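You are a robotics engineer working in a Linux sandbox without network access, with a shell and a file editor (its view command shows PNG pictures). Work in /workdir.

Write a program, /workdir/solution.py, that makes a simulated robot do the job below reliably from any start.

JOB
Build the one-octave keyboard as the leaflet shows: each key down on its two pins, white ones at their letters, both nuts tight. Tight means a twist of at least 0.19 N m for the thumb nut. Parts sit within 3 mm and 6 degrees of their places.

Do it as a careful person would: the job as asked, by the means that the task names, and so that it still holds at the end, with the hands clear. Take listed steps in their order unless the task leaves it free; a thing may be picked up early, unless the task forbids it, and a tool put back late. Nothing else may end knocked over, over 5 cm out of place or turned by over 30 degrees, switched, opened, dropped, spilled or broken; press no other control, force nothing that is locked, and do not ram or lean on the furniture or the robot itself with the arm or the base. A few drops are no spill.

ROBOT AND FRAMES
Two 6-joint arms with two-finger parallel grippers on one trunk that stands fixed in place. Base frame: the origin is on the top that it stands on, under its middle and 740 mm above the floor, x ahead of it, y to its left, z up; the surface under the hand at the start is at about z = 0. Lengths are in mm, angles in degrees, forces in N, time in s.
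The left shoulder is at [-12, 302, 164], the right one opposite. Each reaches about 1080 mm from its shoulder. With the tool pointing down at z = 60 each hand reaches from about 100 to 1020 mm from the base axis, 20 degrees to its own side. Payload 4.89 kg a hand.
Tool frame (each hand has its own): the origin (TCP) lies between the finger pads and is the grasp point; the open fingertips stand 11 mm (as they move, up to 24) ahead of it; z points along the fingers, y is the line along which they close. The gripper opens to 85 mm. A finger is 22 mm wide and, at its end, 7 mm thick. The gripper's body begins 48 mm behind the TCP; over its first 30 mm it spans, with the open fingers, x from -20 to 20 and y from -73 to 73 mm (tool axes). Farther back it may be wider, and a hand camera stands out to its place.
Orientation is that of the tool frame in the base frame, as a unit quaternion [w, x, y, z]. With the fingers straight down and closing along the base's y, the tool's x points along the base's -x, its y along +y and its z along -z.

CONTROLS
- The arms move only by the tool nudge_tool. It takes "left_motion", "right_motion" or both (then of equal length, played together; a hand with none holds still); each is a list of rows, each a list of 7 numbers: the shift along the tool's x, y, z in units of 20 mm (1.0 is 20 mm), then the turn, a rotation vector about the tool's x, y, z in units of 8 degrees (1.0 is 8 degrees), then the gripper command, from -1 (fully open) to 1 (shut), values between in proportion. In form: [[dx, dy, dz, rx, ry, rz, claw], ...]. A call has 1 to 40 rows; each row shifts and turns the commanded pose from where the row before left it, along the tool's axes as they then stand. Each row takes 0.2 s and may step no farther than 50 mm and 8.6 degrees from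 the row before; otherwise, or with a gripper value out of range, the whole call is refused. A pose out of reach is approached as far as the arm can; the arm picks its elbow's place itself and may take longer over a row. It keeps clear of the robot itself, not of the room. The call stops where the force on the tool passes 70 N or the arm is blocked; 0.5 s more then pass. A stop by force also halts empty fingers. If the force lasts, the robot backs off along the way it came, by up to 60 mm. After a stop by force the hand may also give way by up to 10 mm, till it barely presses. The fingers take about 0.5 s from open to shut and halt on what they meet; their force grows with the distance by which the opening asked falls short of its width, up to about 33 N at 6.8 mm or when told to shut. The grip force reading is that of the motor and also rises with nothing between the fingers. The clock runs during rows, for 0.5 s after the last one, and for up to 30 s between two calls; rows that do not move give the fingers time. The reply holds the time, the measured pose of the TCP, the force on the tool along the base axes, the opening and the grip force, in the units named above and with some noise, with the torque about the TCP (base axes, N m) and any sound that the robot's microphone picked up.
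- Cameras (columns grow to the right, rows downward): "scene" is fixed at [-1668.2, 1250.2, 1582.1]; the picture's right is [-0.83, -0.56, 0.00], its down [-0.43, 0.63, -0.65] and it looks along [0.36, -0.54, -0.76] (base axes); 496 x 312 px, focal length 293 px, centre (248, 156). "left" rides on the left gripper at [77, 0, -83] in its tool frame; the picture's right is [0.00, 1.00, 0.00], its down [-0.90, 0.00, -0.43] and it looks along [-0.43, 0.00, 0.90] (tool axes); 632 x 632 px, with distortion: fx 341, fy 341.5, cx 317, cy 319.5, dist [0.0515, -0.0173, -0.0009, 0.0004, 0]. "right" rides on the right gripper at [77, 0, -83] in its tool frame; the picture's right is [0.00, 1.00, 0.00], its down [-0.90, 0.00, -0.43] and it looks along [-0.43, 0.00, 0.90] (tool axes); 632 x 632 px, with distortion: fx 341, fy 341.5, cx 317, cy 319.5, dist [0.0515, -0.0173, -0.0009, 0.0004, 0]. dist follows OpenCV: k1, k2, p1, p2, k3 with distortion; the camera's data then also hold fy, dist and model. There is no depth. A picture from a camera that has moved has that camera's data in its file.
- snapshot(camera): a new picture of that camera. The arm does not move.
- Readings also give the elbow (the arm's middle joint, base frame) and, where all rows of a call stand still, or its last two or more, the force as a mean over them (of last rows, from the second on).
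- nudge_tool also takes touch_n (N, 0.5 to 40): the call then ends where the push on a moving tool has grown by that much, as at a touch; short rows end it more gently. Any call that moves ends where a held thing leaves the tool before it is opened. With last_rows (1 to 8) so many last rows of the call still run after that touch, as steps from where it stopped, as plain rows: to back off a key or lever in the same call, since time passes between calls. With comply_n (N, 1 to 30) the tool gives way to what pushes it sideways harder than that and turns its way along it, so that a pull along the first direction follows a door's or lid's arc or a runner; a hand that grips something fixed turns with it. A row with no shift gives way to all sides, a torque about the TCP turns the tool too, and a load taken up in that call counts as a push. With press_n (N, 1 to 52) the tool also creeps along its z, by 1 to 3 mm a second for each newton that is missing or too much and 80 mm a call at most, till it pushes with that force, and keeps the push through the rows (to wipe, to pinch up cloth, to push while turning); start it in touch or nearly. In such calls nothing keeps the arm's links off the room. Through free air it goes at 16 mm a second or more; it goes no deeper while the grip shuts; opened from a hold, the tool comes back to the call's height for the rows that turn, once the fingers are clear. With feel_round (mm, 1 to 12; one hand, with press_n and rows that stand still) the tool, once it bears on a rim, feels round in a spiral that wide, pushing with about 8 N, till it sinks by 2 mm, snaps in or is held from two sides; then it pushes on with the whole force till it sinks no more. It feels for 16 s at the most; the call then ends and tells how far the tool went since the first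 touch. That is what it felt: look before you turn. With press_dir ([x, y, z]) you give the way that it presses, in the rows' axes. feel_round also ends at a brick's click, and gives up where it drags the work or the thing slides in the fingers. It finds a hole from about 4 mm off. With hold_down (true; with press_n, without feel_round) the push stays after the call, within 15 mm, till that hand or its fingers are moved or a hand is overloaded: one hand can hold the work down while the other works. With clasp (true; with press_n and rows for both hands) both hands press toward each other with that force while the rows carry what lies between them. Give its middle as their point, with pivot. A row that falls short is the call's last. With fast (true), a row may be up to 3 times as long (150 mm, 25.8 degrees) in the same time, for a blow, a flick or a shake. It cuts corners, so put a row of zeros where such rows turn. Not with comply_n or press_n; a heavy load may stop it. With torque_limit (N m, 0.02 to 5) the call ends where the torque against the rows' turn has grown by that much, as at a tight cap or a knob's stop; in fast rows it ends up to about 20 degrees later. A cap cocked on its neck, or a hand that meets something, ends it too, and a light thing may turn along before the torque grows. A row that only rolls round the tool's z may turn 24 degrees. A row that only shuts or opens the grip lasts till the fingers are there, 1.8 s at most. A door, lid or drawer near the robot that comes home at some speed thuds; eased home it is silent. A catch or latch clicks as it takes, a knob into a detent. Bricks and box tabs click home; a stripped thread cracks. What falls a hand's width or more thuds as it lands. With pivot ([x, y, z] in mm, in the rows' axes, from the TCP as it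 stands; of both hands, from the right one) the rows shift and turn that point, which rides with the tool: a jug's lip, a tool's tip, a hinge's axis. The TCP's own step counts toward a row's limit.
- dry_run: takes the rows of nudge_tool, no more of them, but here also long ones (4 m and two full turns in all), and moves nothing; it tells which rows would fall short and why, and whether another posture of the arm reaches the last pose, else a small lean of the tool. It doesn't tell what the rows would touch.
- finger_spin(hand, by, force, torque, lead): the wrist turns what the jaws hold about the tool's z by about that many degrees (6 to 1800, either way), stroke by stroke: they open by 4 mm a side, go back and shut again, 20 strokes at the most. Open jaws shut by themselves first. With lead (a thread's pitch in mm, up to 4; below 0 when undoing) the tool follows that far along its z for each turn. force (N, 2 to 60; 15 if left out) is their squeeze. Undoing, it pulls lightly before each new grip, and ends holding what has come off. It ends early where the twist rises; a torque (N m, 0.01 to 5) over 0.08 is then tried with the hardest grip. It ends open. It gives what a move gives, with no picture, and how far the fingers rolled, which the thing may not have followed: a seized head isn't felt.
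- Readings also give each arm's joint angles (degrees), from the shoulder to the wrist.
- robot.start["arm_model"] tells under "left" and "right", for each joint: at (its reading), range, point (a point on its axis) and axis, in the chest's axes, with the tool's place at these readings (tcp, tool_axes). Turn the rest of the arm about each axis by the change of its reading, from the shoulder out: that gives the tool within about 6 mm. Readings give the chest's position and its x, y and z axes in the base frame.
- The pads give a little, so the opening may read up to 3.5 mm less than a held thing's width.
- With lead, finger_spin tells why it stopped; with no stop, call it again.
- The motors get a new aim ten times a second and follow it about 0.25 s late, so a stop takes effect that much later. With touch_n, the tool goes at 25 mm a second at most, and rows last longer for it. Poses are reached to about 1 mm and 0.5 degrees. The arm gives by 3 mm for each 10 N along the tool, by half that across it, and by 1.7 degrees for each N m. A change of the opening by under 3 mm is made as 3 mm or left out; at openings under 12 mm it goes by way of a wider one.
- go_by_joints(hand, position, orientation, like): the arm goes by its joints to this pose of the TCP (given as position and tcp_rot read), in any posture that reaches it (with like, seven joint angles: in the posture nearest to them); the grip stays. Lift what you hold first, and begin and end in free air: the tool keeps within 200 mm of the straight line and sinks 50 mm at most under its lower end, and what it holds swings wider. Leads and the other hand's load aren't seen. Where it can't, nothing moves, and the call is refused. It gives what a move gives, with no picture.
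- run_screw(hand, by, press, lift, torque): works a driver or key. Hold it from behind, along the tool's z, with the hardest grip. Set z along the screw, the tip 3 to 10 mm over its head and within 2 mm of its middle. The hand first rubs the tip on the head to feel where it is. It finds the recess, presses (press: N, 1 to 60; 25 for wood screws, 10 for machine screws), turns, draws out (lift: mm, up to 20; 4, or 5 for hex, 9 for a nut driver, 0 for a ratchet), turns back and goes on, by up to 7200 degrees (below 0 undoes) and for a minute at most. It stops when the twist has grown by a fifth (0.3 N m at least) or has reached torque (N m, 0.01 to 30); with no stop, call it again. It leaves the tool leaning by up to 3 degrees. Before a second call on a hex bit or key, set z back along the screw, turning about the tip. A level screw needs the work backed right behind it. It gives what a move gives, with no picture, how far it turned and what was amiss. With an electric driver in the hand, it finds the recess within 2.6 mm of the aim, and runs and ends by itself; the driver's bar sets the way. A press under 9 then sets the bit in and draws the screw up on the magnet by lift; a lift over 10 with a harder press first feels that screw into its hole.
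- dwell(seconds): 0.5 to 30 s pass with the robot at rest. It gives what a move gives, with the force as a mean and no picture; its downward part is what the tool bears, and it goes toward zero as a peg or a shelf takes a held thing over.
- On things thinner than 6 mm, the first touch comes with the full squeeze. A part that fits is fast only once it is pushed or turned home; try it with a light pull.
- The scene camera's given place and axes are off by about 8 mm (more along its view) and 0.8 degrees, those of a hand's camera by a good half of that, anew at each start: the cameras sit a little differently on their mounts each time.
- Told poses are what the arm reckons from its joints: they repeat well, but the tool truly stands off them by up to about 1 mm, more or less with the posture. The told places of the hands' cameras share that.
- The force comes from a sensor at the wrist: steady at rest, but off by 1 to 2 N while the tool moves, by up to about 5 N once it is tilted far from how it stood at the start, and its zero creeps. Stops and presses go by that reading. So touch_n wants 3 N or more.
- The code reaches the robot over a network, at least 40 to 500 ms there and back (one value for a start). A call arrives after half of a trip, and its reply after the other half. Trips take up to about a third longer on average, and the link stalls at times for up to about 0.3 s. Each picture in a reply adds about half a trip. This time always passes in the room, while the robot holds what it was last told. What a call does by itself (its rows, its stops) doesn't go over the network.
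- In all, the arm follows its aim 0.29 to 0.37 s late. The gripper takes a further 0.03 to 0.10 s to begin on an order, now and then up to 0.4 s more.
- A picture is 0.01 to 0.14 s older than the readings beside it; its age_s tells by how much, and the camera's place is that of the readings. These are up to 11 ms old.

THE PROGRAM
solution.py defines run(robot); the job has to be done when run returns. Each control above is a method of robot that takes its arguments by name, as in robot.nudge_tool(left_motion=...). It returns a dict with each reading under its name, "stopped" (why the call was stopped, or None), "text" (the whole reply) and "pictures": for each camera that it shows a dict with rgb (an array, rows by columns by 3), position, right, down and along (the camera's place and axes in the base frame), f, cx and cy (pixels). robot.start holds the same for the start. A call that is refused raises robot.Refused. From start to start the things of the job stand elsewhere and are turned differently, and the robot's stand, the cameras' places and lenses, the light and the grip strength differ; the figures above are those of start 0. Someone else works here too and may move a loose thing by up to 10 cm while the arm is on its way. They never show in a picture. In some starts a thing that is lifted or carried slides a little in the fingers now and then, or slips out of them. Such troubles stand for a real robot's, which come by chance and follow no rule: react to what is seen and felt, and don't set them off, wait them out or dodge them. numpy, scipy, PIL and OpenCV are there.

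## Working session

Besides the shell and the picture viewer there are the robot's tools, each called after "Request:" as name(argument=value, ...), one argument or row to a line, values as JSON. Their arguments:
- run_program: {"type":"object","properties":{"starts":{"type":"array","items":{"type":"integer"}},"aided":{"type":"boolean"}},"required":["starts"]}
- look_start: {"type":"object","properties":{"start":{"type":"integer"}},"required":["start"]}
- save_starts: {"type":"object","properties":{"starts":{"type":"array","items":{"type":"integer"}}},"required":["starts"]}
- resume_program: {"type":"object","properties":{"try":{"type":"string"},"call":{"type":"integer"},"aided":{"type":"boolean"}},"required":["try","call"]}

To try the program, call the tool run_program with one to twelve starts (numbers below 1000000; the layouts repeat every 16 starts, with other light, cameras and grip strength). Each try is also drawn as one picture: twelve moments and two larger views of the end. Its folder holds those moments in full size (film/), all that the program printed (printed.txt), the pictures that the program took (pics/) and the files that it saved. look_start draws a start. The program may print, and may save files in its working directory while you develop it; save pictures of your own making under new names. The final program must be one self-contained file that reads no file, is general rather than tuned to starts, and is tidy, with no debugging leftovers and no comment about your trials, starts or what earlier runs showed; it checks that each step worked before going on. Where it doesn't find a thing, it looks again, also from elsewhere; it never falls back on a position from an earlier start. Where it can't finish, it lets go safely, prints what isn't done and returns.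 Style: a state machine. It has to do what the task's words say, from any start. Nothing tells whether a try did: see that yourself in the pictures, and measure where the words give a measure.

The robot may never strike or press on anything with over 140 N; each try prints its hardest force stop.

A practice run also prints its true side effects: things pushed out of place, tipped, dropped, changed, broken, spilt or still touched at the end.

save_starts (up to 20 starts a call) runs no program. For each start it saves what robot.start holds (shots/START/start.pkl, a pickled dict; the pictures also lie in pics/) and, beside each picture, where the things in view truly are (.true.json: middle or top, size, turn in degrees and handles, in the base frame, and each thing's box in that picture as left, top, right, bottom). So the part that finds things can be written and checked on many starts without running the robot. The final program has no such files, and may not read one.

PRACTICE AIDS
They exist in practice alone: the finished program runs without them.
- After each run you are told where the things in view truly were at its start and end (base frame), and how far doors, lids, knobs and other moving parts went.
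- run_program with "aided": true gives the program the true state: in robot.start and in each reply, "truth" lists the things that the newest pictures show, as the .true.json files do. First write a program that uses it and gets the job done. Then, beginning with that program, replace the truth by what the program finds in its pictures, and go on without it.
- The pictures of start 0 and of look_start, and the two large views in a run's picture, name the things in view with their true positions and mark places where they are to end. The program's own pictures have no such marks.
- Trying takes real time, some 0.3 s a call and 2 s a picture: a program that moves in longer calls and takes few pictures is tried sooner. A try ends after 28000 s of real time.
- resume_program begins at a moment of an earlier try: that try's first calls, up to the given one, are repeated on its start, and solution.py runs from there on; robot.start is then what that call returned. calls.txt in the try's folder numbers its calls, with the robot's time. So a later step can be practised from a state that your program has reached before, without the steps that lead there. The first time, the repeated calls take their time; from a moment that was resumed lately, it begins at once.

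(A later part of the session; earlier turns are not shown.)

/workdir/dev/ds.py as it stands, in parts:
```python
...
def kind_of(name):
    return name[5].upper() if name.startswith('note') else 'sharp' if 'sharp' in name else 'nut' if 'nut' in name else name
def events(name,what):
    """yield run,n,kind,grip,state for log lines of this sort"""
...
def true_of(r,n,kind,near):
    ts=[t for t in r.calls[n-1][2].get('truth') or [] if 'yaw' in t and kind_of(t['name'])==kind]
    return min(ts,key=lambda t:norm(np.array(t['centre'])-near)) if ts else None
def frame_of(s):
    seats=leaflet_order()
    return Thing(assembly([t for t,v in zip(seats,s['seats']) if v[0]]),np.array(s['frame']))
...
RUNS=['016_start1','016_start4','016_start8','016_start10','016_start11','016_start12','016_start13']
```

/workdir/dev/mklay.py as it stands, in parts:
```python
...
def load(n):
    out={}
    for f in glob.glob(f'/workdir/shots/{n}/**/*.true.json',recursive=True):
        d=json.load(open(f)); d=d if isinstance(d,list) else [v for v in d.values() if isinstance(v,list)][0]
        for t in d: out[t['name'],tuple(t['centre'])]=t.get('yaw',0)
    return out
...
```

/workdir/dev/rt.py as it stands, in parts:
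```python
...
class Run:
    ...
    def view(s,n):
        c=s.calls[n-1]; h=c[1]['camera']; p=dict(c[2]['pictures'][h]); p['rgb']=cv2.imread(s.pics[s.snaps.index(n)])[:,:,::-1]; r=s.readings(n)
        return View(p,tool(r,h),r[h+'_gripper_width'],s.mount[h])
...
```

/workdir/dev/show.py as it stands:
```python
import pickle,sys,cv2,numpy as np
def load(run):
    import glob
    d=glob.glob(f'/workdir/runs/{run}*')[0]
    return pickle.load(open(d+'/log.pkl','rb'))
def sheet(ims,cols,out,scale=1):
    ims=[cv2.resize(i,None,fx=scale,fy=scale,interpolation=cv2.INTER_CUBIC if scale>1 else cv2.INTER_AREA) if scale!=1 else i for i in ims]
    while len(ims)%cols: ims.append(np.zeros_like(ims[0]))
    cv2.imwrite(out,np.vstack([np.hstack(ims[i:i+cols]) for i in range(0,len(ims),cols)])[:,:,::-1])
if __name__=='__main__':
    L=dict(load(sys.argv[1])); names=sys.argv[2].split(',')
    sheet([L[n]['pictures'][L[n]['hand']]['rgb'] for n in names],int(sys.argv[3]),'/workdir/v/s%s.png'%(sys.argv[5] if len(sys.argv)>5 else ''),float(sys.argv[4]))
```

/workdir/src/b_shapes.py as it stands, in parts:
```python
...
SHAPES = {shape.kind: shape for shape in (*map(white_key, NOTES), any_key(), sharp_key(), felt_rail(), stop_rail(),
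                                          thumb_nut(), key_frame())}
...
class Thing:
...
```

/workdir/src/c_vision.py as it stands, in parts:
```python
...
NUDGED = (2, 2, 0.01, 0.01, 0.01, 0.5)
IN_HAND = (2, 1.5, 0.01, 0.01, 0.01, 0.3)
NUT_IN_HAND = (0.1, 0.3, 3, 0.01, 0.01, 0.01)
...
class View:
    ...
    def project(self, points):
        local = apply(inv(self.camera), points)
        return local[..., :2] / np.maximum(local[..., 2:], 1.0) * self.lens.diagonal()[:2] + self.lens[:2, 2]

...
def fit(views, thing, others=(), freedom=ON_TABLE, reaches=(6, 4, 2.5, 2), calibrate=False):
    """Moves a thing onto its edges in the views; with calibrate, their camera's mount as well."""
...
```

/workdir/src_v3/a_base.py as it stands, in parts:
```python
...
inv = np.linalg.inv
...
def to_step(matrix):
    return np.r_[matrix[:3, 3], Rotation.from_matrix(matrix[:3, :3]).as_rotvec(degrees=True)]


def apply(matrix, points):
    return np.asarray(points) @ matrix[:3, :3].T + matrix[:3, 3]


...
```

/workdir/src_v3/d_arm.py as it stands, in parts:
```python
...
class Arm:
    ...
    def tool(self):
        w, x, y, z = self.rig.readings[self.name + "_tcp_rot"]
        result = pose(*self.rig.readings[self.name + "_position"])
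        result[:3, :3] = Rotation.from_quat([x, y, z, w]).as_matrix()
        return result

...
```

```bash
cd /workdir && cat dev/rt.py dev/ds.py dev/t19.py dev/t13.py dev/mock.py; ls runs; df -h . | tail -1
```

```text
import sys,pickle,glob,time,re,os
sys.path.insert(0,'/workdir/dev')
from show import sheet
exec(''.join(open(f).read() for f in sorted(glob.glob('/workdir/src/[a-e]_*.py'))))
np.set_printoptions(suppress=True,linewidth=200,precision=2)
log=lambda *a:None
def tool(rep,h):
    T=pose(*rep[h+'_position']); q=rep[h+'_tcp_rot']; T[:3,:3]=Rotation.from_quat([*q[1:],q[0]]).as_matrix(); return T
class Run:
    def __init__(s,name):
        s.d=f'/workdir/runs/{name}'; s.start,s.calls=pickle.load(open(s.d+'/calls.pkl','rb')); s.mount={'left':np.eye(4),'right':np.eye(4)}; s.frame={}
        s.log=open(s.d+'/log.txt').read()
        for h,m,f,y in re.findall(r'calibrated (\w+) \S+ \[(.*?)\] \[(.*?)\] (\S+)',s.log): s.mount[h]=from_step(np.array(m.split(),float)); s.frame[h]=pose(*map(float,f.split()),float(y))
        s.pics=sorted((f for f in glob.glob(s.d+'/pics/*.png') if not os.path.basename(f).startswith('000')),key=lambda f:int(os.path.basename(f).split('_')[0]))
        s.snaps=[i+1 for i,c in enumerate(s.calls) if c[0]=='snapshot']
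    def readings(s,n):
        return next((c[2] for c in s.calls[:n][::-1] if 'time' in c[2] and 'left_position' in c[2]),s.start)
    def view(s,n):
        c=s.calls[n-1]; h=c[1]['camera']; p=dict(c[2]['pictures'][h]); p['rgb']=cv2.imread(s.pics[s.snaps.index(n)])[:,:,::-1]; r=s.readings(n)
        return View(p,tool(r,h),r[h+'_gripper_width'],s.mount[h])
def draw(v,things,sc=1.,others=(),mask=True):
    im=v.rgb.astype(np.uint8).copy()
    if mask: im[v.free<.5]=im[v.free<.5]*.8+(0,0,40)
    im=cv2.resize(im,None,fx=sc,fy=sc,interpolation=cv2.INTER_CUBIC)
    for t in things:
        m=Match(v,t,[o for o in others if o is not t],2.5)
        if len(m.points):
            for u,ok in zip((v.project(apply(t.pose,m.points))+.5)*sc-.5,m.found&(abs(m.offset)<1.3)): cv2.circle(im,tuple(int(x*16) for x in u),16,(0,255,255) if ok else (255,0,255),-1,cv2.LINE_AA,4)
    return im
def truth(r,n,name=None,near=None):
    T=r.calls[n-1][2].get('truth') or []
    T=[t for t in T if (name is None or name in t['name'])]
    if near is not None: T=sorted(T,key=lambda t:norm(np.array(t['centre'])-near))[:1]
    return [(t['name'],t['centre'],t['yaw'],t['tilt'],t['foot_top_z']) for t in T]
if __name__=='__main__':
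    r=Run(sys.argv[1]); ns=[int(a) for a in sys.argv[2].split(',')]
    sheet([draw(r.view(n),[],mask=False) for n in ns],min(3,len(ns)),'/workdir/v/s1.png',float(sys.argv[3]) if len(sys.argv)>3 else 1)
exec(open('/workdir/dev/rt.py').read().split("if __name__")[0])
def kind_of(name):
    return name[5].upper() if name.startswith('note') else 'sharp' if 'sharp' in name else 'nut' if 'nut' in name else name
def events(name,what):
    """yield run,n,kind,grip,state for log lines of this sort"""
    r=Run(name); st=pickle.load(open(r.d+'/states.pkl','rb')) if os.path.exists(r.d+'/states.pkl') else {}
    kind=grip=None
    for l in r.log.split('\n'):
        m=re.match(r'(\d+) plan (\w+) (.*?) \[(.*?)\] \[(.*?)\]',l)
        if m: kind=m[3]; grip=from_step(np.array(m[5].split(),float))@inv(DOWN)
        m=re.match(r'(\d+) (%s)'%what,l)
        if m:
            n=int(m[1]); ks=[k for k in st if k<=n]
            yield r,n,kind,grip,st[max(ks)] if ks else None,l
def true_of(r,n,kind,near):
    ts=[t for t in r.calls[n-1][2].get('truth') or [] if 'yaw' in t and kind_of(t['name'])==kind]
    return min(ts,key=lambda t:norm(np.array(t['centre'])-near)) if ts else None
def frame_of(s):
    seats=leaflet_order()
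    return Thing(assembly([t for t,v in zip(seats,s['seats']) if v[0]]),np.array(s['frame']))
def loose_of(s): return [Thing(rolled(k,r),np.array(p)) for k,r,p in s['loose']]
RUNS=['016_start1','016_start4','016_start8','016_start10','016_start11','016_start12','016_start13']
exec(open('/workdir/dev/ds.py').read())
def cases():
    for name in RUNS+MORE:
        r=Run(name)
        if not os.path.exists(r.d+'/seeks.pkl'): continue
        for s in pickle.load(open(r.d+'/seeks.pkl','rb')): yield name,r,s
MORE=[]; PREV={}
sel=sys.argv[1].split(',') if len(sys.argv)>1 else None
ims=[]
for name,r,s in cases():
    n=s['call']; tag=f'{name[9:]}/{n}'
    if s['kind']=='nut' or (sel and tag not in sel and name[9:] not in sel): continue
    seats=leaflet_order(); F=Thing(assembly([q for q,f in zip(seats,s['filled']) if f]),np.array(s['frame'])); others=[F]+loose_of(s)
    others+=[p for p in PREV.get(name,[]) if (t:=true_of(r,n,p.kind,p.middle)) and norm(t['centre']-p.middle)<5]
    vs=[r.view(k) for k in (n-4,n-2,n)]; t0=time.time()
    res=find_stray(vs,s['kind'],others,[F.pose@seats[s['seat']].pose])
    out=f'{tag} {s["kind"]} {time.time()-t0:.0f}s'
    for sc,q,sh,d,p in res[:3]:
        t=true_of(r,n,s['kind'],p.middle); e=norm(t['centre']-p.middle); tilt=np.degrees(np.arccos(p.pose[2,2]))
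        out+=f" | {'OK ' if e<4 and abs(tilt-t['tilt'])<12 else 'bad'} {sc:.2f} q{q:.2f} s{sh:.2f} d{d:.0f} e{e:.0f} t{tilt:.0f}/{t['tilt']}"
    print(out,flush=True)
    for sc,q,sh,d,p in res[:8]:
        t=true_of(r,n,s['kind'],p.middle)
        if norm(t['centre']-p.middle)<4 and abs(np.degrees(np.arccos(p.pose[2,2]))-t['tilt'])<12 and all(norm(o.middle-p.middle)>5 for o in others): PREV.setdefault(name,[]).append(p); others.append(p)
    if sel and '/' in sel[0]: ims+=[draw(v,[res[0][-1]],1,others,False) for v in vs]
if ims: sheet(ims,3,'/workdir/v/s1.png',1)
exec(open('/workdir/dev/ds.py').read())
rows=[]
for name in RUNS:
    for r,n,kind,grip,s,l in events(name,'in hand'):
        if kind=='nut': continue
        v=r.view(n); sh=SHAPES[kind]; nom=v.tool@inv(grip)
        t=true_of(r,n,kind,apply(nom,sh.middle))
        if t is None: continue
        d=apply(inv(nom),t['centre'])-sh.middle
        held=Thing(sh,nom,True); q0,_=fit([v],held,freedom=IN_HAND,reaches=(10,5,3))
        h2=Thing(sh,nom,True); q1,_=fit([v],h2,freedom=(2,1.5,2,0.01,2,0.3),reaches=(10,7,5,3,2.5))
        e=apply(inv(nom)@h2.pose,sh.middle)-sh.middle
        print(name[9:],n,kind,'true',d.round(0),t['tilt'],'| q0 %.2f q1 %.2f'%(q0,q1),'est',e.round(1),to_step(inv(nom)@h2.pose)[[2,4]].round(1))
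"""Kinematic mock: tests the state machine and the planner, with vision replaced by the truth."""
import sys,pickle,glob,json,time,os
os.chdir('/tmp')
exec(''.join(open(f).read() for f in sorted(glob.glob('/workdir/src/[a-e]_*.py'))+['/workdir/dev/hook.py']))
VERBOSE=len(sys.argv)>3
LOG=[]
def log(*a):
    LOG.append(' '.join(str(round(float(x),1)) if isinstance(x,(float,np.floating)) else str(x) for x in a))
    if VERBOSE and not LOG[-1].startswith(('  ','frame','check','width','in hand','down','pre-')): print(LOG[-1][:170])
save_state=lambda j:None; save_seek=lambda *a:None
LAY=pickle.load(open('/workdir/dev/layouts.pkl','rb'))
class V:
    def __init__(s,t): s.tool=t
class Robot:
    class Refused(Exception): pass
    def __init__(s,n):
        s.start=pickle.load(open(f'/workdir/shots/{n}/start.pkl','rb')); s.r={k:v for k,v in s.start.items() if k!='pictures'}; s.job=None; s.rows=0; s.worst=[1e9,1e9]
    def nudge_tool(s,left_motion=None,right_motion=None,**o):
        h='left' if left_motion else 'right'; rows=left_motion or right_motion; arm=[a for a in s.job.rig.arms if a.name==h][0]; T=arm.tool
        assert 1<=len(rows)<=40
        for r in rows:
            assert norm(r[:3])*20<=50 and norm(r[3:6])*8<=8.6, r
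            T=T@from_step(np.array(r[:6])*(20,20,20,8,8,8)); s.rows+=1
            g=s.job.rig.gaps(arm,T,arm.load,s.job.rig.other(arm).tool); s.worst=np.minimum(s.worst,g)
            if g[1]<-5 and VERBOSE: print('    TIGHT',h,T[:3,3].round(),round(yaw_of(T)),np.round(g))
        q=Rotation.from_matrix(T[:3,:3]).as_quat(); w=(1-rows[-1][6])*42.5
        f=sys._getframe(4)
        if f.f_code.co_name=='grasp': w=f.f_locals['shape'].width
        elif arm.load: w=arm.load.shape.width
        s.r={**s.r,h+'_position':list(T[:3,3]),h+'_tcp_rot':[q[3],*q[:3]],h+'_gripper_width':w,'stopped':None,'time':s.rows*.2,'text':''}
        return s.r
    def dry_run(s,**k): return {'text':'every row is in reach'}
    def finger_spin(s,**k): return {**s.r,'stopped':'the twist at the wrist rose to the torque asked for'}
Arm.look=lambda s:V(s.tool)
fit=lambda *a,**k:(1.,1.); support=lambda *a,**k:(1.,1.); is_steady=lambda *a:True
def trial(n,seed):
    global find_frame,find_parts,table_edge,find_stray,dev_drop
    rng=np.random.default_rng(seed); L=LAY[n]; robot=Robot(n); job=Job(robot); robot.job=job; LOG.clear()
    find_frame=lambda v:(Thing(SHAPES['frame'],L['frame']),1.); first=[Thing(SHAPES[k],p) for k,p in L['parts']]
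    def find_parts(v,o):
        r=first[:]; first.clear(); return r
    table_edge=lambda v,side,known,t:max(known,-L['frame'][1,3]+540 if side<0 else 640)
    def dev_drop(job):
        if seed and rng.random()<.25 and job.seat.kind!='nut':
            job.origin=job.part.pose; job.rig.readings[job.arm.name+'_gripper_width']=0; raise Trouble('dropped')
    def find_stray(views,kind,others,hints):
        if hasattr(job,'dragged'): p=job.dragged; del job.dragged; return p
        sh=rolled(kind,int(rng.choice([0,90,180,270])))
        for _ in range(200):
            if rng.random()<.3: p=job.frame.pose@pose(rng.normal(0,20),rng.normal(0,50),rng.uniform(40,65),rng.normal(0,20),rng.normal(0,8),rng.normal(0,10))
            else: p=job.origin@pose(rng.normal(0,15),rng.normal(0,20),-sh.low[2],rng.normal(0,8))
            t=Thing(sh,p)
            if room_round(t,others)>0 and abs(t.middle[1])<job.rig.edge[-1]-30: return t
    pa=Job.press_at
    def press_at(s,arm,tool,shifts,force):
        pa(s,arm,tool,shifts,force); s.dragged=Thing(s.part.shape,pose(*(tool[:3,:2]@np.sum(shifts,0)))@s.part.pose)
    job.press_at=press_at.__get__(job)
    t=time.process_time(); job.run()
    c=lambda w:sum(l.startswith(w) for l in LOG)
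    print(' start',n,seed,'rows',robot.rows,'gaps',robot.worst.round(),'cpu',round(time.process_time()-t),'drops',c('DROPPED'),'meet',c('meeting'),'drag',c('drag'),[l[8:] for l in LOG if l.startswith('TROUBLE') and 'dropped' not in l],flush=True)
if __name__=='__main__':
    for n in eval(sys.argv[1]):
        for seed in eval(sys.argv[2]): trial(n,seed)
002_start1
003_start4
004_start4
005_start4
006_start0
006_start1
006_start2
006_start3
006_start5
006_start6
006_start7
006_start9
007_start3
008_start3
009_start6
010_start3
011_start3
012_start3
013_start3
014_start3
015_start0
015_start3
016_start1
016_start10
016_start11
016_start12
016_start13
016_start4
016_start8
/dev/vda        252G  2.6G   79G   4% /
```

```bash
cd /workdir && cat > dev/t20.py <<'E'
exec(open('/workdir/dev/ds.py').read())
ims=[]
for name in RUNS:
    r=Run(name)
    if not os.path.exists(r.d+'/seeks.pkl'): continue
    for s in pickle.load(open(r.d+'/seeks.pkl','rb')):
        if s['kind'] not in ('nut','stop rail'): continue
        n=s['call']; v=r.view(n)
        for t in r.calls[n-1][2].get('truth') or []:
            if 'yaw' in t and kind_of(t['name'])==s['kind'] and (t['tilt']>10 or t['centre'][2]>12):
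                print(len(ims),name,n,t['name'],t['centre'],t['tilt'])
                u=v.project(np.array([t['centre']],float))[0]; h=40 if s['kind']=='nut' else 150
                im=cv2.getRectSubPix(v.rgb.astype(np.uint8),(2*h,2*h),tuple(map(float,u))); ims.append(cv2.resize(im,(300,300),interpolation=cv2.INTER_CUBIC))
sheet(ims,5,'/workdir/v/s1.png',1)
E
python3 dev/t20.py
```

```text
0 016_start1 227 stop rail [319.0, -23.0, 23.0] 0
1 016_start1 243 thumb nut [344.0, -196.0, 79.0] 0
2 016_start1 257 thumb nut [149.0, -64.0, 7.0] 180
3 016_start1 268 thumb nut [149.0, -64.0, 7.0] 180
4 016_start10 661 thumb nut [386.0, -97.0, 79.0] 0
5 016_start10 675 thumb nut [386.0, -97.0, 79.0] 0
6 016_start13 237 stop rail [468.0, -281.0, 56.0] 4
7 016_start13 251 thumb nut [215.0, -132.0, 7.0] 180
8 016_start13 267 thumb nut [215.0, -132.0, 7.0] 180
9 016_start13 267 thumb nut [329.0, 60.0, 13.0] 90
10 016_start13 278 thumb nut [215.0, -132.0, 7.0] 180
11 016_start13 278 thumb nut [329.0, 60.0, 13.0] 90
```

View /workdir/v/s1.png

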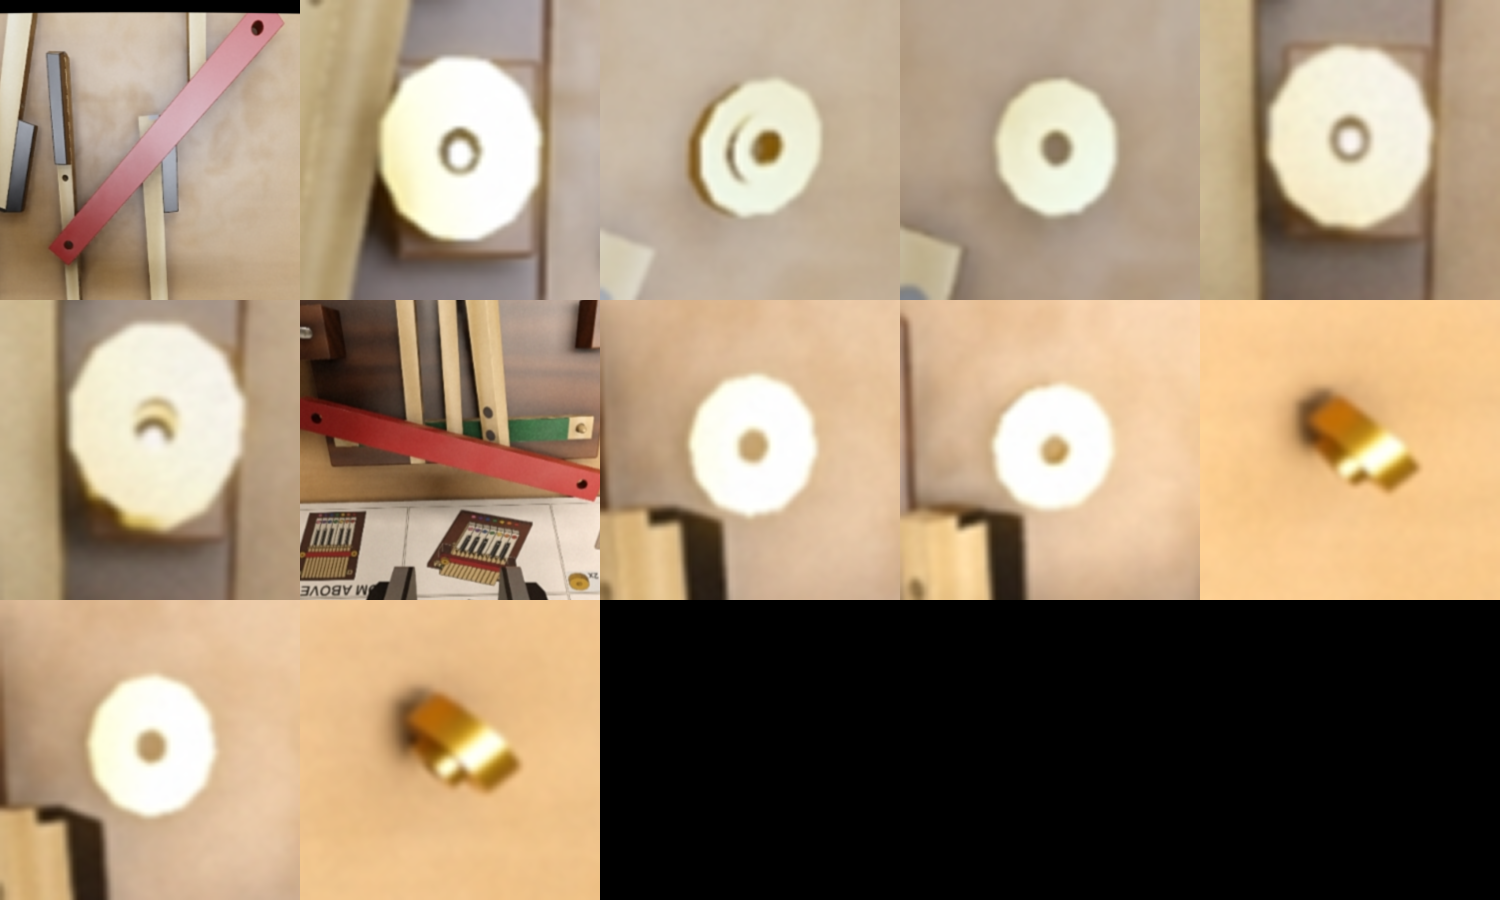

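```bash
cd /workdir && cat > dev/t21.py <<'E'
exec(open('/workdir/dev/ds.py').read())
for name in RUNS:
    for r,n,kind,grip,s,l in events(name,'in hand'):
        v=r.view(n); sh=SHAPES[kind]; nom=v.tool@inv(grip)
        t=true_of(r,n,kind,apply(nom,sh.middle))
        d=apply(inv(nom),t['centre'])-sh.middle if t else np.zeros(3)
        held=Thing(sh,nom,True); q0,_=fit([v],held,freedom=NUT_IN_HAND if kind=='nut' else IN_HAND,reaches=(10,5,3))
        h2=Thing(sh,nom,True); q1,_=fit([v],h2,freedom=(2,1.5,2,0.01,2,0.3),reaches=(10,7,5,3,2.5))
        F=frame_of(s); out=''
        for fr in (NUDGED,(2,2,1,0.3,0.3,0.5)):
            f=Thing(SHAPES['frame'],F.pose); q,shr=fit([v],f,[F,h2],fr,(8,5,3,2)); out+=' | %.2f %.2f %s'%(q,shr,to_step(inv(F.pose)@f.pose)[[0,1,2,5]].round(1))
        print(name[9:],n,kind[:5],'T',d.round(0),t and t['tilt'],'| %.2f'%q0,to_step(inv(nom)@held.pose)[[0,1,2]].round(1),'%.2f'%q1,to_step(inv(nom)@h2.pose)[[0,2,4]].round(1),out)
E
python3 dev/t21.py | sed 's/  */ /g'; grep -n "TROUBLE" runs/016_start4/log.txt | head -30
```

```text
1 37 felt T [ 1. 0. -1.] 0 | 1.00 [-1. -0.1 -0. ] 1.00 [-1. -0.3 0.5] | 0.76 0.31 [ 0.3 0.7 0. -0.1] | 0.79 0.31 [0.7 0.8 0.8 0.1]
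1 54 sharp T [-1. -0. 1.] 1 | 1.00 [0. 1.2 0. ] 1.00 [ 0.2 -0.4 -0.4] | 0.97 0.28 [-0.9 0.8 -0. 0.1] | 0.98 0.28 [-0.8 0.8 -0.1 0.1]
1 60 sharp T [-0. -0. 1.] 0 | 0.99 [0.4 1.1 0. ] 0.96 [ 0.5 -0.1 -0.3] | 0.96 0.28 [-0.6 0.9 -0. 0. ] | 0.97 0.28 [-0.5 0.9 -0.1 0.1]
1 138 E T [ 0. -0. -3.] 5 | 0.64 [-1. 1.3 -0. ] 0.99 [-0.3 -3. -2.2] | 0.89 0.33 [-0.9 0.4 0. -0.1] | 0.88 0.33 [-0.9 0.5 0.1 -0.2]
1 203 B T [ 0. -0. 0.] 3 | 0.85 [-0.4 1.1 -0. ] 1.00 [-0.4 -0.7 0.1] | 0.72 0.27 [-0.1 0.3 -0. -0.1] | 0.74 0.27 [-0.1 0.3 0.1 -0.1]
4 36 felt T [ 1. 0. -0.] 0 | 0.86 [-0.3 0.6 -0. ] 0.87 [-0.2 -0.2 -0. ] | 0.36 0.28 [0.6 0.7 0. 0. ] | 0.75 0.27 [ 0.9 0.5 1.9 -0.1]
4 56 felt T [ 1. -0. -1.] 0 | 0.86 [0.2 0.5 0. ] 0.93 [ 0.2 -0.3 -0.5] | 0.32 0.28 [-0.5 0.9 0. 0.1] | 0.75 0.27 [ 0.2 0.6 2.2 -0.1]
4 76 felt T [ 1. 0. -0.] 0 | 0.82 [-0.1 0.3 0. ] 0.89 [-0. 0.5 -0.1] | 0.33 0.27 [-0.4 0.8 0. 0.1] | 0.73 0.27 [ 0.1 0.5 2.1 -0. ]
4 96 felt T [ 1. -1. -1.] 0 | 0.90 [0.2 0.4 0. ] 0.88 [ 0.2 0. -0.2] | 0.36 0.27 [-0.1 0.8 0. 0.1] | 0.75 0.27 [ 0.4 0.6 2. -0.1]
4 116 felt T [ 0. 0. -1.] 0 | 0.90 [-0.4 0.4 -0. ] 0.89 [-0.3 -0.4 -0.2] | 0.44 0.27 [-0.2 0.9 0. 0.1] | 0.76 0.27 [-0.2 0.6 1.9 -0.1]
4 136 felt T [ 1. 1. -1.] 1 | 0.91 [ 0.3 0.5 -0. ] 0.90 [ 0.3 -0.1 -0.1] | 0.38 0.27 [-0.3 0.8 0. 0.1] | 0.75 0.27 [ 0.3 0.6 2. -0. ]
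4 156 felt T [ 1. -0. -1.] 0 | 0.88 [0.1 0.7 0. ] 0.88 [ 0.1 -0.2 -0.1] | 0.43 0.27 [0.3 0.5 0. 0.1] | 0.73 0.27 [ 0.4 0.4 1.8 -0.1]
4 176 felt T [ 1. 0. -0.] 0 | 0.88 [-0.4 0.6 0. ] 0.88 [-0.4 -0.1 -0.1] | 0.36 0.27 [-0.1 1.2 0. 0.1] | 0.74 0.27 [ 0.4 1. 2. -0. ]
4 196 felt T [-1. 0. 0.] 0 | 0.93 [-0.8 0.4 -0. ] 0.92 [-0.7 0.3 0.3] | 0.41 0.28 [-0.1 0.9 0. 0.2] | 0.73 0.27 [ 0.3 0.8 1.8 -0. ]
4 215 sharp T [-1. 0. -0.] 1 | 0.99 [-0.8 -0. 0. ] 0.99 [-0.7 0. -0.1] | 1.00 0.27 [0.3 0.5 0. 0.1] | 1.00 0.27 [0.3 0.6 0.2 0.1]
4 233 sharp T [ 0. -0. 0.] 0 | 0.85 [0.2 0.2 0. ] 0.79 [ 0.9 0.3 -1.4] | 0.96 0.30 [ 0.6 0.2 0. -0. ] | 0.94 0.30 [ 0.6 0.4 -0. -0. ]
4 252 sharp T [ 0. -0. 0.] 0 | 1.00 [-0.2 0.1 0. ] 0.99 [-0.2 0.6 0. ] | 0.97 0.30 [-0. 0.4 -0. 0.1] | 0.96 0.29 [-0.1 0.5 -0.1 0.1]
4 270 sharp T [ 1. -0. 0.] 1 | 1.00 [ 0.8 -0.5 0. ] 1.00 [ 0.8 -0. -0.1] | 0.94 0.25 [-0.3 0.1 -0. -0.1] | 0.96 0.25 [-0.2 0.1 -0.1 -0.1]
4 288 sharp T [-0. 1. 0.] 0 | 0.96 [-0.6 -0.7 -0. ] 0.96 [-0.5 -0. -0.4] | 0.86 0.24 [-0.2 0.4 0. 0. ] | 0.86 0.24 [-0.2 0.5 0.2 0. ]
4 305 C T [1. 1. 1.] 2 | 0.98 [ 0.5 -0.5 0. ] 1.00 [0.5 0.3 0.1] | 0.97 0.17 [-0.4 0.3 0. 0.1] | 0.96 0.17 [-0.3 0.3 0.1 0.1]
4 325 D T [ 2. 0. -0.] 3 | 0.96 [ 1.2 -0.6 0. ] 0.96 [ 1.2 -0. -0.1] | 0.99 0.21 [-0.2 0.4 0. 0.1] | 0.97 0.21 [-0.1 0.4 0.1 0. ]
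4 345 E T [1. 1. 0.] 2 | 0.94 [ 0.3 -0.6 -0. ] 0.91 [0.3 0.2 0.2] | 0.93 0.24 [-0.2 0.8 -0. 0. ] | 0.92 0.24 [-0.2 0.8 -0. 0. ]
4 365 F T [0. 0. 1.] 2 | 0.82 [ 0.1 -0.9 0. ] 0.84 [-0.2 0.8 -0.3] | 0.96 0.25 [-0.3 0.1 -0. 0. ] | 0.98 0.25 [-0.3 0. -0.3 -0. ]
4 378 F T [1. 0. 1.] 3 | 0.83 [ 0.1 -0.7 0. ] 0.84 [-0.1 0.6 -0.3] | 0.99 0.25 [-0.2 0.3 -0. -0. ] | 0.99 0.25 [-0.2 0.2 -0.1 -0. ]
4 391 F T [ 1. 0. -0.] 3 | 0.85 [-0. -1. 0.] 0.84 [ 0.1 0.2 -0.5] | 0.99 0.26 [-0.2 0.1 -0. 0. ] | 0.99 0.26 [-0.2 0.1 -0.2 0. ]
4 404 F T [1. 0. 0.] 2 | 0.83 [-0.2 -0.8 -0. ] 0.83 [ 0.1 -0.3 -0.3] | 0.98 0.26 [ 0.1 0.1 -0. -0. ] | 0.98 0.26 [ 0. 0.1 -0.2 -0. ]
4 422 A T [1. 0. 1.] 2 | 0.99 [-0.3 -0.4 0. ] 0.99 [-0.3 0.5 0.2] | 0.92 0.18 [-0.4 0.3 -0. 0. ] | 0.92 0.18 [-0.4 0.4 0.1 0. ]
8 108 sharp T [0. 0. 0.] 0 | 0.99 [ 0.5 -0.7 -0. ] 0.99 [ 0.7 -0.7 -0.3] | 0.78 0.31 [-0.6 -0.4 -0. 0. ] | 0.82 0.31 [-0.6 -0.5 -0.1 0. ]
8 257 nut T [ 0. -0. 1.] 1 | 0.83 [-0. -0.5 -0.1] 1.00 [-0.2 0.2 -0.2] | 0.75 0.30 [-0.1 0.4 0. -0. ] | 0.77 0.30 [-0.1 0.4 0.1 0. ]
8 278 nut T [0. 0. 1.] 2 | 0.84 [-0. -0.4 0.3] 0.97 [-0.1 0.5 -0.1] | 0.71 0.30 [-0.1 -0.1 0. -0.1] | 0.71 0.30 [-0.1 -0.3 0.2 -0.1]
10 38 felt T [4. 0. 1.] 1 | 0.95 [ 2.7 -1.1 0. ] 0.95 [ 2.7 0.1 -0. ] | 0.63 0.31 [-0.8 1.4 0. 0. ] | 0.71 0.31 [0.1 1.4 1. 0.2]
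10 55 sharp T [0. 0. 1.] 1 | 0.84 [-1.3 0.6 0. ] 0.97 [-1.3 0.7 -0.3] | 0.95 0.31 [-0.2 -0.1 0. 0.2] | 0.94 0.31 [-0.2 -0.1 0.1 0.1]
10 72 sharp T [ 1. -0. 1.] 1 | 0.85 [0.2 0.2 0. ] 0.99 [ 0.3 0.3 -0.2] | 0.95 0.32 [ 0.1 0.1 0. -0. ] | 0.96 0.32 [ 0.1 0. 0. -0. ]
10 90 sharp T [ 0. -0. 2.] 0 | 0.85 [-0.2 -0.1 0. ] 0.97 [-0.3 1.9 -0.1] | 0.92 0.32 [-0.2 0.1 -0. 0. ] | 0.92 0.32 [-0.2 0.1 -0.1 -0. ]
10 103 sharp T [ 1. -1. 2.] 1 | 0.85 [0.6 0.3 0. ] 0.97 [ 0.4 1.6 -0.1] | 0.91 0.31 [ 0.1 0.4 0. -0. ] | 0.90 0.31 [ 0.1 0.4 0. -0. ]
10 120 sharp T [ 0. -0. 2.] 1 | 0.85 [-0.1 0.1 0. ] 1.00 [-0.2 1.3 -0.2] | 0.91 0.27 [-0.3 0.1 -0. -0. ] | 0.92 0.27 [-0.2 0.1 -0.3 -0. ]
10 139 sharp T [ 1. -0. 1.] 0 | 0.99 [-0.3 -0. 0. ] 0.99 [-0.8 0.9 0.3] | 0.78 0.21 [-0.2 -0. -0. -0. ] | 0.78 0.21 [-0.2 -0. 0. -0. ]
10 158 C T [ 1. -0. -1.] 3 | 0.99 [-0.6 -0.3 0. ] 0.88 [-0.4 -0.9 -0.5] | 0.96 0.18 [-0.2 0.3 -0. 0. ] | 0.99 0.18 [-0.2 0.2 0.1 0. ]
10 178 D T [ 1. -1. -2.] 3 | 0.82 [-0.7 0.5 -0. ] 0.92 [ 0. -1.2 -1.7] | 0.94 0.22 [-0.3 0.2 -0. -0. ] | 0.93 0.22 [-0.3 0.1 0.1 0. ]
10 198 E T [ 1. -1. 0.] 2 | 0.89 [-0.5 -0.1 0. ] 0.86 [-0.4 -0.4 -0.4] | 0.92 0.24 [ 0. 0.2 0. -0.1] | 0.92 0.24 [ 0. 0.2 0.1 -0.1]
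10 217 F T [ 1. -1. 0.] 3 | 0.73 [-0.3 0.2 0. ] 0.89 [-0. 0.3 -0.9] | 0.87 0.20 [-0. 0.4 0. -0.1] | 0.88 0.20 [ 0. 0.3 -0.1 -0.1]
10 251 A T [ 1. -0. -0.] 2 | 0.88 [-0.9 0.1 0. ] 0.87 [-0.9 -0.3 -0.3] | 0.93 0.19 [-0.4 -0.3 -0. -0.1] | 0.93 0.19 [-0.4 -0.3 0. -0.1]
10 258 A T [ 1. -1. 10.] 5 | 0.44 [2.1 0.3 0. ] 0.65 [1.6 3.4 0.4] | 0.92 0.19 [-0.5 -0.2 -0. -0.1] | 0.93 0.19 [-0.5 -0.2 -0.2 -0.1]
10 271 A T [ 1. -0. 1.] 2 | 0.88 [-0.1 0.1 0. ] 0.88 [-0.2 0.6 0. ] | 0.93 0.19 [ 0. -0.1 0. -0. ] | 0.95 0.19 [ 0. -0.1 0.1 -0. ]
10 279 A T [ 2. -0. 12.] 7 | 0.26 [1.1 0.5 0. ] 0.41 [ 0.1 1.6 -1.3] | 0.91 0.19 [-0.2 -0.3 -0. -0.1] | 0.92 0.19 [-0.1 -0.3 -0.2 -0.1]
10 292 A T [ 1. -0. 0.] 2 | 0.95 [-0.2 0.1 0. ] 0.95 [-0.3 0.2 -0.1] | 0.90 0.20 [-0.2 -0.2 -0. -0.1] | 0.92 0.20 [-0.2 -0.2 -0.1 -0.1]
10 312 A T [ 1. -0. -0.] 2 | 0.99 [-0.5 -0.1 0. ] 0.99 [-0.5 0. -0. ] | 0.94 0.19 [-0.5 -0.5 0. -0.1] | 0.94 0.19 [-0.5 -0.5 0.1 -0.1]
10 321 A T [ 3. -1. 19.] 13 | 0.29 [-0.5 0.5 0. ] 0.41 [-0.2 1.1 -1.6] | 0.92 0.20 [-0.5 -0.3 -0. -0.1] | 0.92 0.20 [-0.5 -0.4 -0.1 -0.1]
10 334 A T [ 1. -1. 0.] 2 | 0.97 [-0.4 0.2 -0. ] 0.84 [-0.3 -0.7 -0.2] | 0.93 0.19 [-0.2 0.2 -0. -0.1] | 0.93 0.19 [-0.2 0.2 -0.1 -0. ]
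10 343 A T [ 3. -1. 20.] 13 | 0.28 [0.4 0.8 0. ] 0.34 [ 0.6 1.4 -1.4] | 0.90 0.19 [-0.2 -0. 0. -0.1] | 0.90 0.19 [-0.2 -0. 0. -0.1]
10 356 A T [ 1. -0. 0.] 2 | 0.87 [-0.2 -0.3 -0. ] 0.83 [-0.1 -0.5 -0.2] | 0.92 0.19 [-0.2 -0.5 -0. -0.1] | 0.92 0.19 [-0.1 -0.5 -0.1 -0.1]
10 376 A T [-7. -0. 0.] 2 | 0.36 [ 2.1 -0. -0. ] 0.51 [ 2.6 0.1 -1.5] | 0.91 0.19 [-0.3 -0. 0. 0. ] | 0.92 0.19 [-0.2 -0. -0.1 0. ]
10 384 A T [-6. -1. 11.] 5 | 0.25 [2.7 0.3 0. ] 0.40 [2.4 2.4 0.3] | 0.91 0.19 [-0.1 -0.2 0. -0.1] | 0.91 0.19 [-0. -0.2 -0.1 -0. ]
10 397 A T [-6. -0. 0.] 3 | 0.36 [ 2.2 0.1 -0. ] 0.51 [ 2.7 -0. -1.3] | 0.90 0.19 [-0. -0.3 0. -0.1] | 0.90 0.20 [ 0. -0.3 -0.1 -0.1]
10 405 A T [-2. -1. 28.] 17 | 0.41 [2.8 1.2 0. ] 0.45 [ 2.8 1.3 -0.5] | 0.93 0.19 [-0.2 -0. -0. -0.1] | 0.91 0.19 [-0.2 -0.1 -0.1 -0.1]
10 418 A T [-9. -1. -9.] 9 | 0.44 [-3.5 0.4 0. ] 0.51 [-3.4 -2.2 -1.1] | 0.94 0.19 [-0.2 0.1 0. -0.1] | 0.94 0.19 [-0.2 0.1 0. -0.1]
10 446 stop T [ 0. 1. -0.] 0 | 0.90 [ 0.2 -0. -0. ] 0.91 [ 0. -0.6 -0.4] | 0.94 0.23 [-0.2 -0.8 0. -0.1] | 0.91 0.24 [-0.1 -0.8 0.2 -0.1]
10 453 stop T [0. 1. 1.] 4 | 0.63 [ 1.4 0. -0. ] 0.83 [ 0.7 0.7 -3.9] | 0.92 0.24 [-0.5 -0.8 0. -0.1] | 0.92 0.24 [-0.5 -0.9 0.3 -0.1]
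10 468 stop T [-0. -1. 0.] 0 | 0.77 [ 1. 1.4 -0. ] 0.76 [ 0.8 -0.6 -0.2] | 0.65 0.23 [-0.5 1.4 -0. 0.1] | 0.67 0.24 [-0.4 1.4 -0.2 0.1]
10 474 stop T [ 0. -0. -0.] 3 | 0.61 [0.2 1.1 0. ] 0.77 [ 0.6 -0.2 2.4] | 0.67 0.23 [-0.4 1.3 0. 0.1] | 0.71 0.23 [-0.3 1.3 0.2 0.1]
10 492 stop T [-0. -0. 0.] 0 | 0.72 [1. 1.3 0. ] 0.72 [ 0.8 -0.2 -0.4] | 0.71 0.26 [-0.5 -0.1 -0. -0.1] | 0.70 0.26 [-0.5 -0.1 -0. -0.1]
10 500 stop T [-0. -1. -0.] 3 | 0.62 [-0.1 1.1 0. ] 0.74 [0.3 0. 2.2] | 0.66 0.25 [-0.3 -0.3 0. -0.1] | 0.65 0.25 [-0.3 -0.3 0.2 -0.1]
10 508 stop T [ 1. -0. -0.] 5 | 0.57 [-0.2 1.1 0. ] 0.82 [ 0.4 -0. 4.1] | 0.70 0.26 [-0.3 -0.2 0. -0.1] | 0.68 0.26 [-0.2 -0.2 0.2 -0.1]
10 521 stop T [-0. -0. 0.] 0 | 0.64 [ 1. 1.3 -0. ] 0.62 [ 0.9 -0.4 0.1] | 0.70 0.25 [-0.2 0.4 0. -0. ] | 0.70 0.25 [-0.2 0.4 0.2 -0. ]
10 538 stop T [ 0. -0. 1.] 0 | 0.62 [1. 1.3 0. ] 0.77 [ 1. 0.2 -0.3] | 0.67 0.24 [-0.2 -0.1 -0. -0. ] | 0.68 0.25 [-0.4 -0.1 -0.1 -0. ]
10 546 stop T [ 1. -1. 1.] 2 | 0.65 [ 0.2 1.2 -0. ] 0.85 [0.6 0.2 1.8] | 0.66 0.25 [-0.2 -0.3 0. -0. ] | 0.67 0.25 [-0.1 -0.3 0. -0. ]
10 552 stop T [-0. -0. 0.] 4 | 0.55 [-0.7 1. 0. ] 0.77 [0. 0.3 3.9] | 0.68 0.25 [ 0. -0.5 0. -0. ] | 0.69 0.24 [ 0.1 -0.5 0.1 -0. ]
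10 565 stop T [-1. -0. -0.] 1 | 0.72 [ 0.4 0.9 -0. ] 0.72 [ 0.3 -0.2 -0.1] | 0.69 0.25 [ 0.3 0.1 0. -0.1] | 0.69 0.26 [ 0.3 0.1 0.1 -0.1]
10 584 stop T [ 1. -1. 0.] 0 | 0.72 [ 1.1 1.3 -0. ] 0.71 [ 1. -0.2 -0.1] | 0.65 0.26 [-0.4 -0.1 0. -0. ] | 0.64 0.26 [-0.3 -0.1 0.1 -0. ]
10 590 stop T [0. 0. 0.] 2 | 0.63 [0.2 1.3 0. ] 0.81 [ 0.6 -0.3 1.9] | 0.65 0.25 [-0.3 0.1 0. -0. ] | 0.65 0.25 [-0.3 0. 0. -0. ]
10 597 stop T [-0. -1. -0.] 4 | 0.50 [-0.1 1.3 0. ] 0.78 [-0.2 -0.3 3.6] | 0.70 0.26 [-0.3 -0.1 0. -0. ] | 0.69 0.26 [-0.2 -0.1 0.1 -0. ]
10 610 stop T [-0. -0. 1.] 1 | 0.67 [0.9 1.2 0. ] 0.72 [ 1. 0.3 -0. ] | 0.69 0.25 [-0.2 0. 0. -0.1] | 0.68 0.25 [-0.1 -0. 0.1 -0.1]
10 627 stop T [-0. -1. 1.] 1 | 0.73 [ 0.7 1.1 -0. ] 0.73 [ 0.8 -0. 0. ] | 0.69 0.25 [-0.1 0. 0. -0.1] | 0.68 0.25 [-0.1 0. 0.2 -0.1]
10 633 stop T [-0. -0. 0.] 3 | 0.59 [0.2 1.2 0. ] 0.72 [0.6 0.1 2.2] | 0.67 0.25 [ 0. 0.3 0. -0. ] | 0.66 0.25 [ 0.1 0.3 0.1 -0. ]
10 640 stop T [-0. -1. -0.] 5 | 0.56 [-0.4 1.1 0. ] 0.81 [ 0.1 -0.4 4. ] | 0.70 0.25 [-0. 0. 0. -0.] | 0.69 0.25 [ 0. 0.1 0.1 -0. ]
11 71 sharp T [-1. 0. 1.] 1 | 1.00 [-0.2 0.4 0. ] 0.89 [ 0. 0.7 -0.5] | 1.00 0.28 [ 0.2 0. -0. 0. ] | 0.99 0.28 [0.2 0. 0. 0. ]
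11 120 sharp T [-1. 0. 1.] 0 | 0.85 [-0.1 0.1 0. ] 1.00 [-0.1 0.8 -0. ] | 0.99 0.30 [ 0.4 0. -0. -0. ] | 0.98 0.30 [ 0.4 0. -0.1 -0. ]
11 178 sharp T [-0. -0. 1.] 0 | 0.83 [ 0.2 -0.2 0. ] 0.79 [ 0.9 0.8 -1.6] | 0.95 0.26 [-0.2 -0.4 -0. -0.1] | 0.95 0.26 [-0.2 -0.3 -0. -0.1]
11 191 sharp T [-2. 0. -0.] 1 | 0.97 [-0.5 0. 0. ] 0.88 [-0.4 0.4 -0.2] | 0.95 0.26 [-0. -0.3 -0. -0. ] | 0.94 0.26 [-0. -0.2 0.1 -0. ]
11 241 sharp T [9. 1. 1.] 0 | 0.38 [-0.1 -0.2 0. ] 0.53 [-0.3 0.1 -0.4] | 0.98 0.20 [-0.6 -0.9 -0. -0.1] | 0.97 0.20 [-0.6 -0.9 -0.1 -0.1]
11 254 sharp T [ 9. 1. -3.] 3 | 0.49 [-1.8 -0.3 -0. ] 0.62 [-0.9 -2.6 -0.8] | 0.99 0.20 [-0.8 -0.9 -0. -0.1] | 0.98 0.20 [-0.7 -0.9 -0.2 -0.1]
11 267 sharp T [ 9. 1. -3.] 2 | 0.57 [-1.5 -0.6 -0. ] 0.59 [-1.6 -2.2 -0.6] | 0.98 0.19 [-0.8 -1.2 -0. -0.1] | 0.98 0.19 [-0.8 -1.1 0. -0.1]
11 331 E T [ 0. -0. -1.] 2 | 0.96 [-0.1 -0.9 -0. ] 0.96 [ 0.1 -0.8 -0.1] | 0.92 0.32 [-0.2 -1.2 -0. -0.1] | 0.93 0.32 [-0.1 -1.2 -0.2 -0. ]
11 381 F T [ 1. -0. 0.] 2 | 0.85 [ 0.3 -0.6 -0. ] 0.87 [0.2 0. 0.1] | 0.91 0.31 [-0.1 -0. -0. -0.1] | 0.90 0.31 [-0.1 -0.1 -0.2 -0.1]
11 394 F T [1. 0. 0.] 2 | 0.84 [ 0.1 -0.8 -0. ] 0.87 [0. 0.1 0.3] | 0.91 0.31 [-0.3 -0.3 -0. -0.1] | 0.92 0.31 [-0.2 -0.3 -0.2 -0.1]
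11 407 F T [ 0. -0. 0.] 3 | 0.84 [-0.5 -0.8 -0. ] 0.85 [-0.4 -0.5 -0.1] | 0.94 0.31 [-0.3 -0.2 -0. -0.1] | 0.94 0.31 [-0.2 -0.3 -0.4 -0.1]
11 420 F T [ 0. 0. -0.] 3 | 0.74 [ 0.3 -0.9 -0. ] 0.87 [ 0.2 -0.2 0.3] | 0.93 0.31 [-0.2 -0.4 -0. -0.1] | 0.92 0.31 [-0.1 -0.4 -0.2 -0.1]
11 488 G T [ 0. -0. 0.] 2 | 0.98 [-0.7 -1. -0. ] 0.98 [-1. 0.3 0.2] | 0.97 0.27 [-0.2 -0.3 -0. -0.1] | 0.97 0.27 [-0.1 -0.3 -0.3 -0.1]
11 575 A T [-0. -0. 1.] 2 | 0.94 [-0.1 -0.5 0. ] 0.94 [-0.2 0.4 0.1] | 0.93 0.24 [-0.3 -0.1 -0. -0. ] | 0.93 0.24 [-0.2 -0.1 -0.3 -0.1]
11 592 A T [ 0. -0. 0.] 3 | 0.95 [-0.3 -0.4 0. ] 0.95 [-0.4 0.4 -0.1] | 0.94 0.24 [-0.6 -0. -0. -0. ] | 0.94 0.24 [-0.5 0. 0. -0. ]
11 609 A T [ 1. -0. 1.] 3 | 0.93 [-0. -0.9 0. ] 0.93 [-0.1 0.3 0. ] | 0.89 0.24 [-0.4 -0.1 -0. -0.1] | 0.91 0.24 [-0.4 -0.1 -0. -0. ]
11 626 A T [0. 0. 0.] 3 | 0.94 [-0.2 -0.9 0. ] 0.94 [-0.3 0.3 -0.1] | 0.94 0.24 [-0.2 -0.2 -0. -0.1] | 0.94 0.24 [-0.2 -0.1 -0. -0.1]
11 643 A T [-0. -0. 1.] 2 | 0.78 [-0.7 -0.9 0. ] 0.91 [-0.8 0.9 -0.1] | 0.95 0.24 [-0.7 -0.5 -0. -0.1] | 0.94 0.25 [-0.7 -0.5 0.1 -0.1]
11 698 B T [-0. -0. 1.] 2 | 0.99 [-0.7 -0.9 0. ] 0.99 [-1. 1.3 0.3] | 0.88 0.18 [-0.4 -0.3 0. -0. ] | 0.88 0.18 [-0.5 -0.3 0.3 -0. ]
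11 715 B T [ 1. -0. 0.] 3 | 1.00 [ 0.1 -0.8 0. ] 0.99 [-0.1 0.7 0.1] | 0.85 0.18 [-0.6 -0.2 -0. -0. ] | 0.85 0.18 [-0.7 -0.2 0.1 -0. ]
11 732 B T [0. 1. 1.] 2 | 1.00 [-0.3 -0.5 0. ] 1.00 [-0.5 0.8 0.3] | 0.80 0.18 [-0.7 -0.3 0. -0. ] | 0.80 0.18 [-0.7 -0.3 0.2 -0. ]
11 749 B T [ 0. -0. -0.] 2 | 0.99 [-0.2 -0.8 -0. ] 1.00 [-0.3 0.1 0.2] | 0.84 0.18 [-0.4 -0.2 -0. -0. ] | 0.81 0.18 [-0.4 -0.2 -0. -0. ]
11 766 B T [ 0. -1. 1.] 2 | 0.85 [ 0. -1.1 0. ] 1.00 [-0.2 1.3 0.2] | 0.85 0.18 [-0.4 -0.4 0. -0. ] | 0.85 0.18 [-0.4 -0.4 0.1 -0. ]
11 783 B T [-1. -1. 2.] 2 | 0.99 [-0.7 -0.9 0. ] 0.99 [-0.9 1.3 0.3] | 0.83 0.18 [-0.6 -0.3 -0. -0. ] | 0.84 0.18 [-0.6 -0.3 -0.1 -0. ]
11 800 B T [-1. -0. 0.] 2 | 0.89 [-0.7 -1. 0. ] 1.00 [-0.9 1. 0.1] | 0.79 0.18 [-0.5 -0.3 0. -0. ] | 0.79 0.18 [-0.6 -0.3 0.3 -0. ]
11 817 B T [-0. 0. 0.] 2 | 0.99 [-1. -1. 0.] 0.98 [-1.1 0.6 0.1] | 0.80 0.18 [-0.7 -0.3 -0. -0. ] | 0.82 0.18 [-0.6 -0.2 0. -0. ]
11 834 B T [0. 0. 0.] 2 | 1.00 [ 0.5 -0.7 0. ] 1.00 [0.4 0.1 0.1] | 0.88 0.18 [-0.2 -0.4 0. -0.1] | 0.84 0.18 [-0.2 -0.5 0.2 -0.1]
11 878 nut T [-0. -0. 0.] 0 | 0.95 [-0. 0.1 0.9] 0.95 [-0.2 0.7 0.2] | 0.79 0.16 [ 0.7 0.1 -0. 0.3] | 0.79 0.16 [ 0.5 0. -0.1 0.2]
12 41 felt T [-1. -1. 0.] 0 | 0.66 [-0.4 0.4 0. ] 0.91 [-0.3 0. 0.4] | 0.63 0.29 [-1.3 -0.8 -0. -0.1] | 0.66 0.29 [-0.2 -0.8 1.1 0.3]
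12 60 sharp T [-1. 0. 1.] 1 | 0.88 [ 0.6 -0. 0. ] 0.99 [ 0.7 0.3 -0.2] | 0.94 0.24 [-0.8 0.6 -0. 0. ] | 0.94 0.24 [-0.8 0.7 -0.6 -0. ]
13 79 sharp T [-1. -1. 0.] 0 | 0.84 [-0.5 0.7 0. ] 0.91 [-0.1 0.1 -0.7] | 0.83 0.34 [ 0.3 1.4 -0. -0.2] | 0.92 0.34 [ 0.5 1.4 -0.3 -0.2]
13 97 sharp T [-0. -0. 1.] 0 | 0.84 [-0.4 0.6 0. ] 0.99 [-0.4 0.5 -0.2] | 0.89 0.30 [-0.1 0. -0. -0.1] | 0.93 0.30 [-0. 0. 0.1 -0.1]
13 169 F T [ 0. -0. 0.] 2 | 0.78 [-0.3 0.6 -0. ] 0.72 [-0.1 -0.9 -0.4] | 0.79 0.32 [ 0.3 -0.1 -0. 0. ] | 0.81 0.32 [ 0.4 -0.1 -0. 0.1]
13 178 F T [ 2. -1. 16.] 10 | 0.36 [-2.2 0.8 0. ] 0.34 [-2.3 0.1 -0.4] | 0.77 0.32 [ 0.2 -0.2 -0. 0.1] | 0.78 0.32 [ 0.3 -0.2 -0.1 0.1]
13 223 stop T [1. 0. 1.] 0 | 0.81 [1.3 0.3 0. ] 0.81 [ 1.2 -0. -0.2] | 0.70 0.50 [-0. -1.2 0. -0. ] | 0.70 0.51 [-0.1 -1.2 0. -0. ]
17:36 TROUBLE the frame is not where it was
28:56 TROUBLE the frame is not where it was
38:76 TROUBLE the frame is not where it was
48:96 TROUBLE the frame is not where it was
58:116 TROUBLE the frame is not where it was
68:136 TROUBLE the frame is not where it was
78:156 TROUBLE the frame is not where it was
88:176 TROUBLE the frame is not where it was
217:365 TROUBLE the part has slid in the fingers
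225:378 TROUBLE the part has slid in the fingers
233:391 TROUBLE the part has slid in the fingers
268:450 TROUBLE the right arm has no free way
270:454 TROUBLE the right arm has no free way
272:458 TROUBLE the right arm has no free way
274:462 TROUBLE the right arm has no free way
276:466 TROUBLE the right arm has no free way
278:470 TROUBLE the right arm has no free way
280:474 TROUBLE the right arm has no free way
282:478 TROUBLE the right arm has no free way
```

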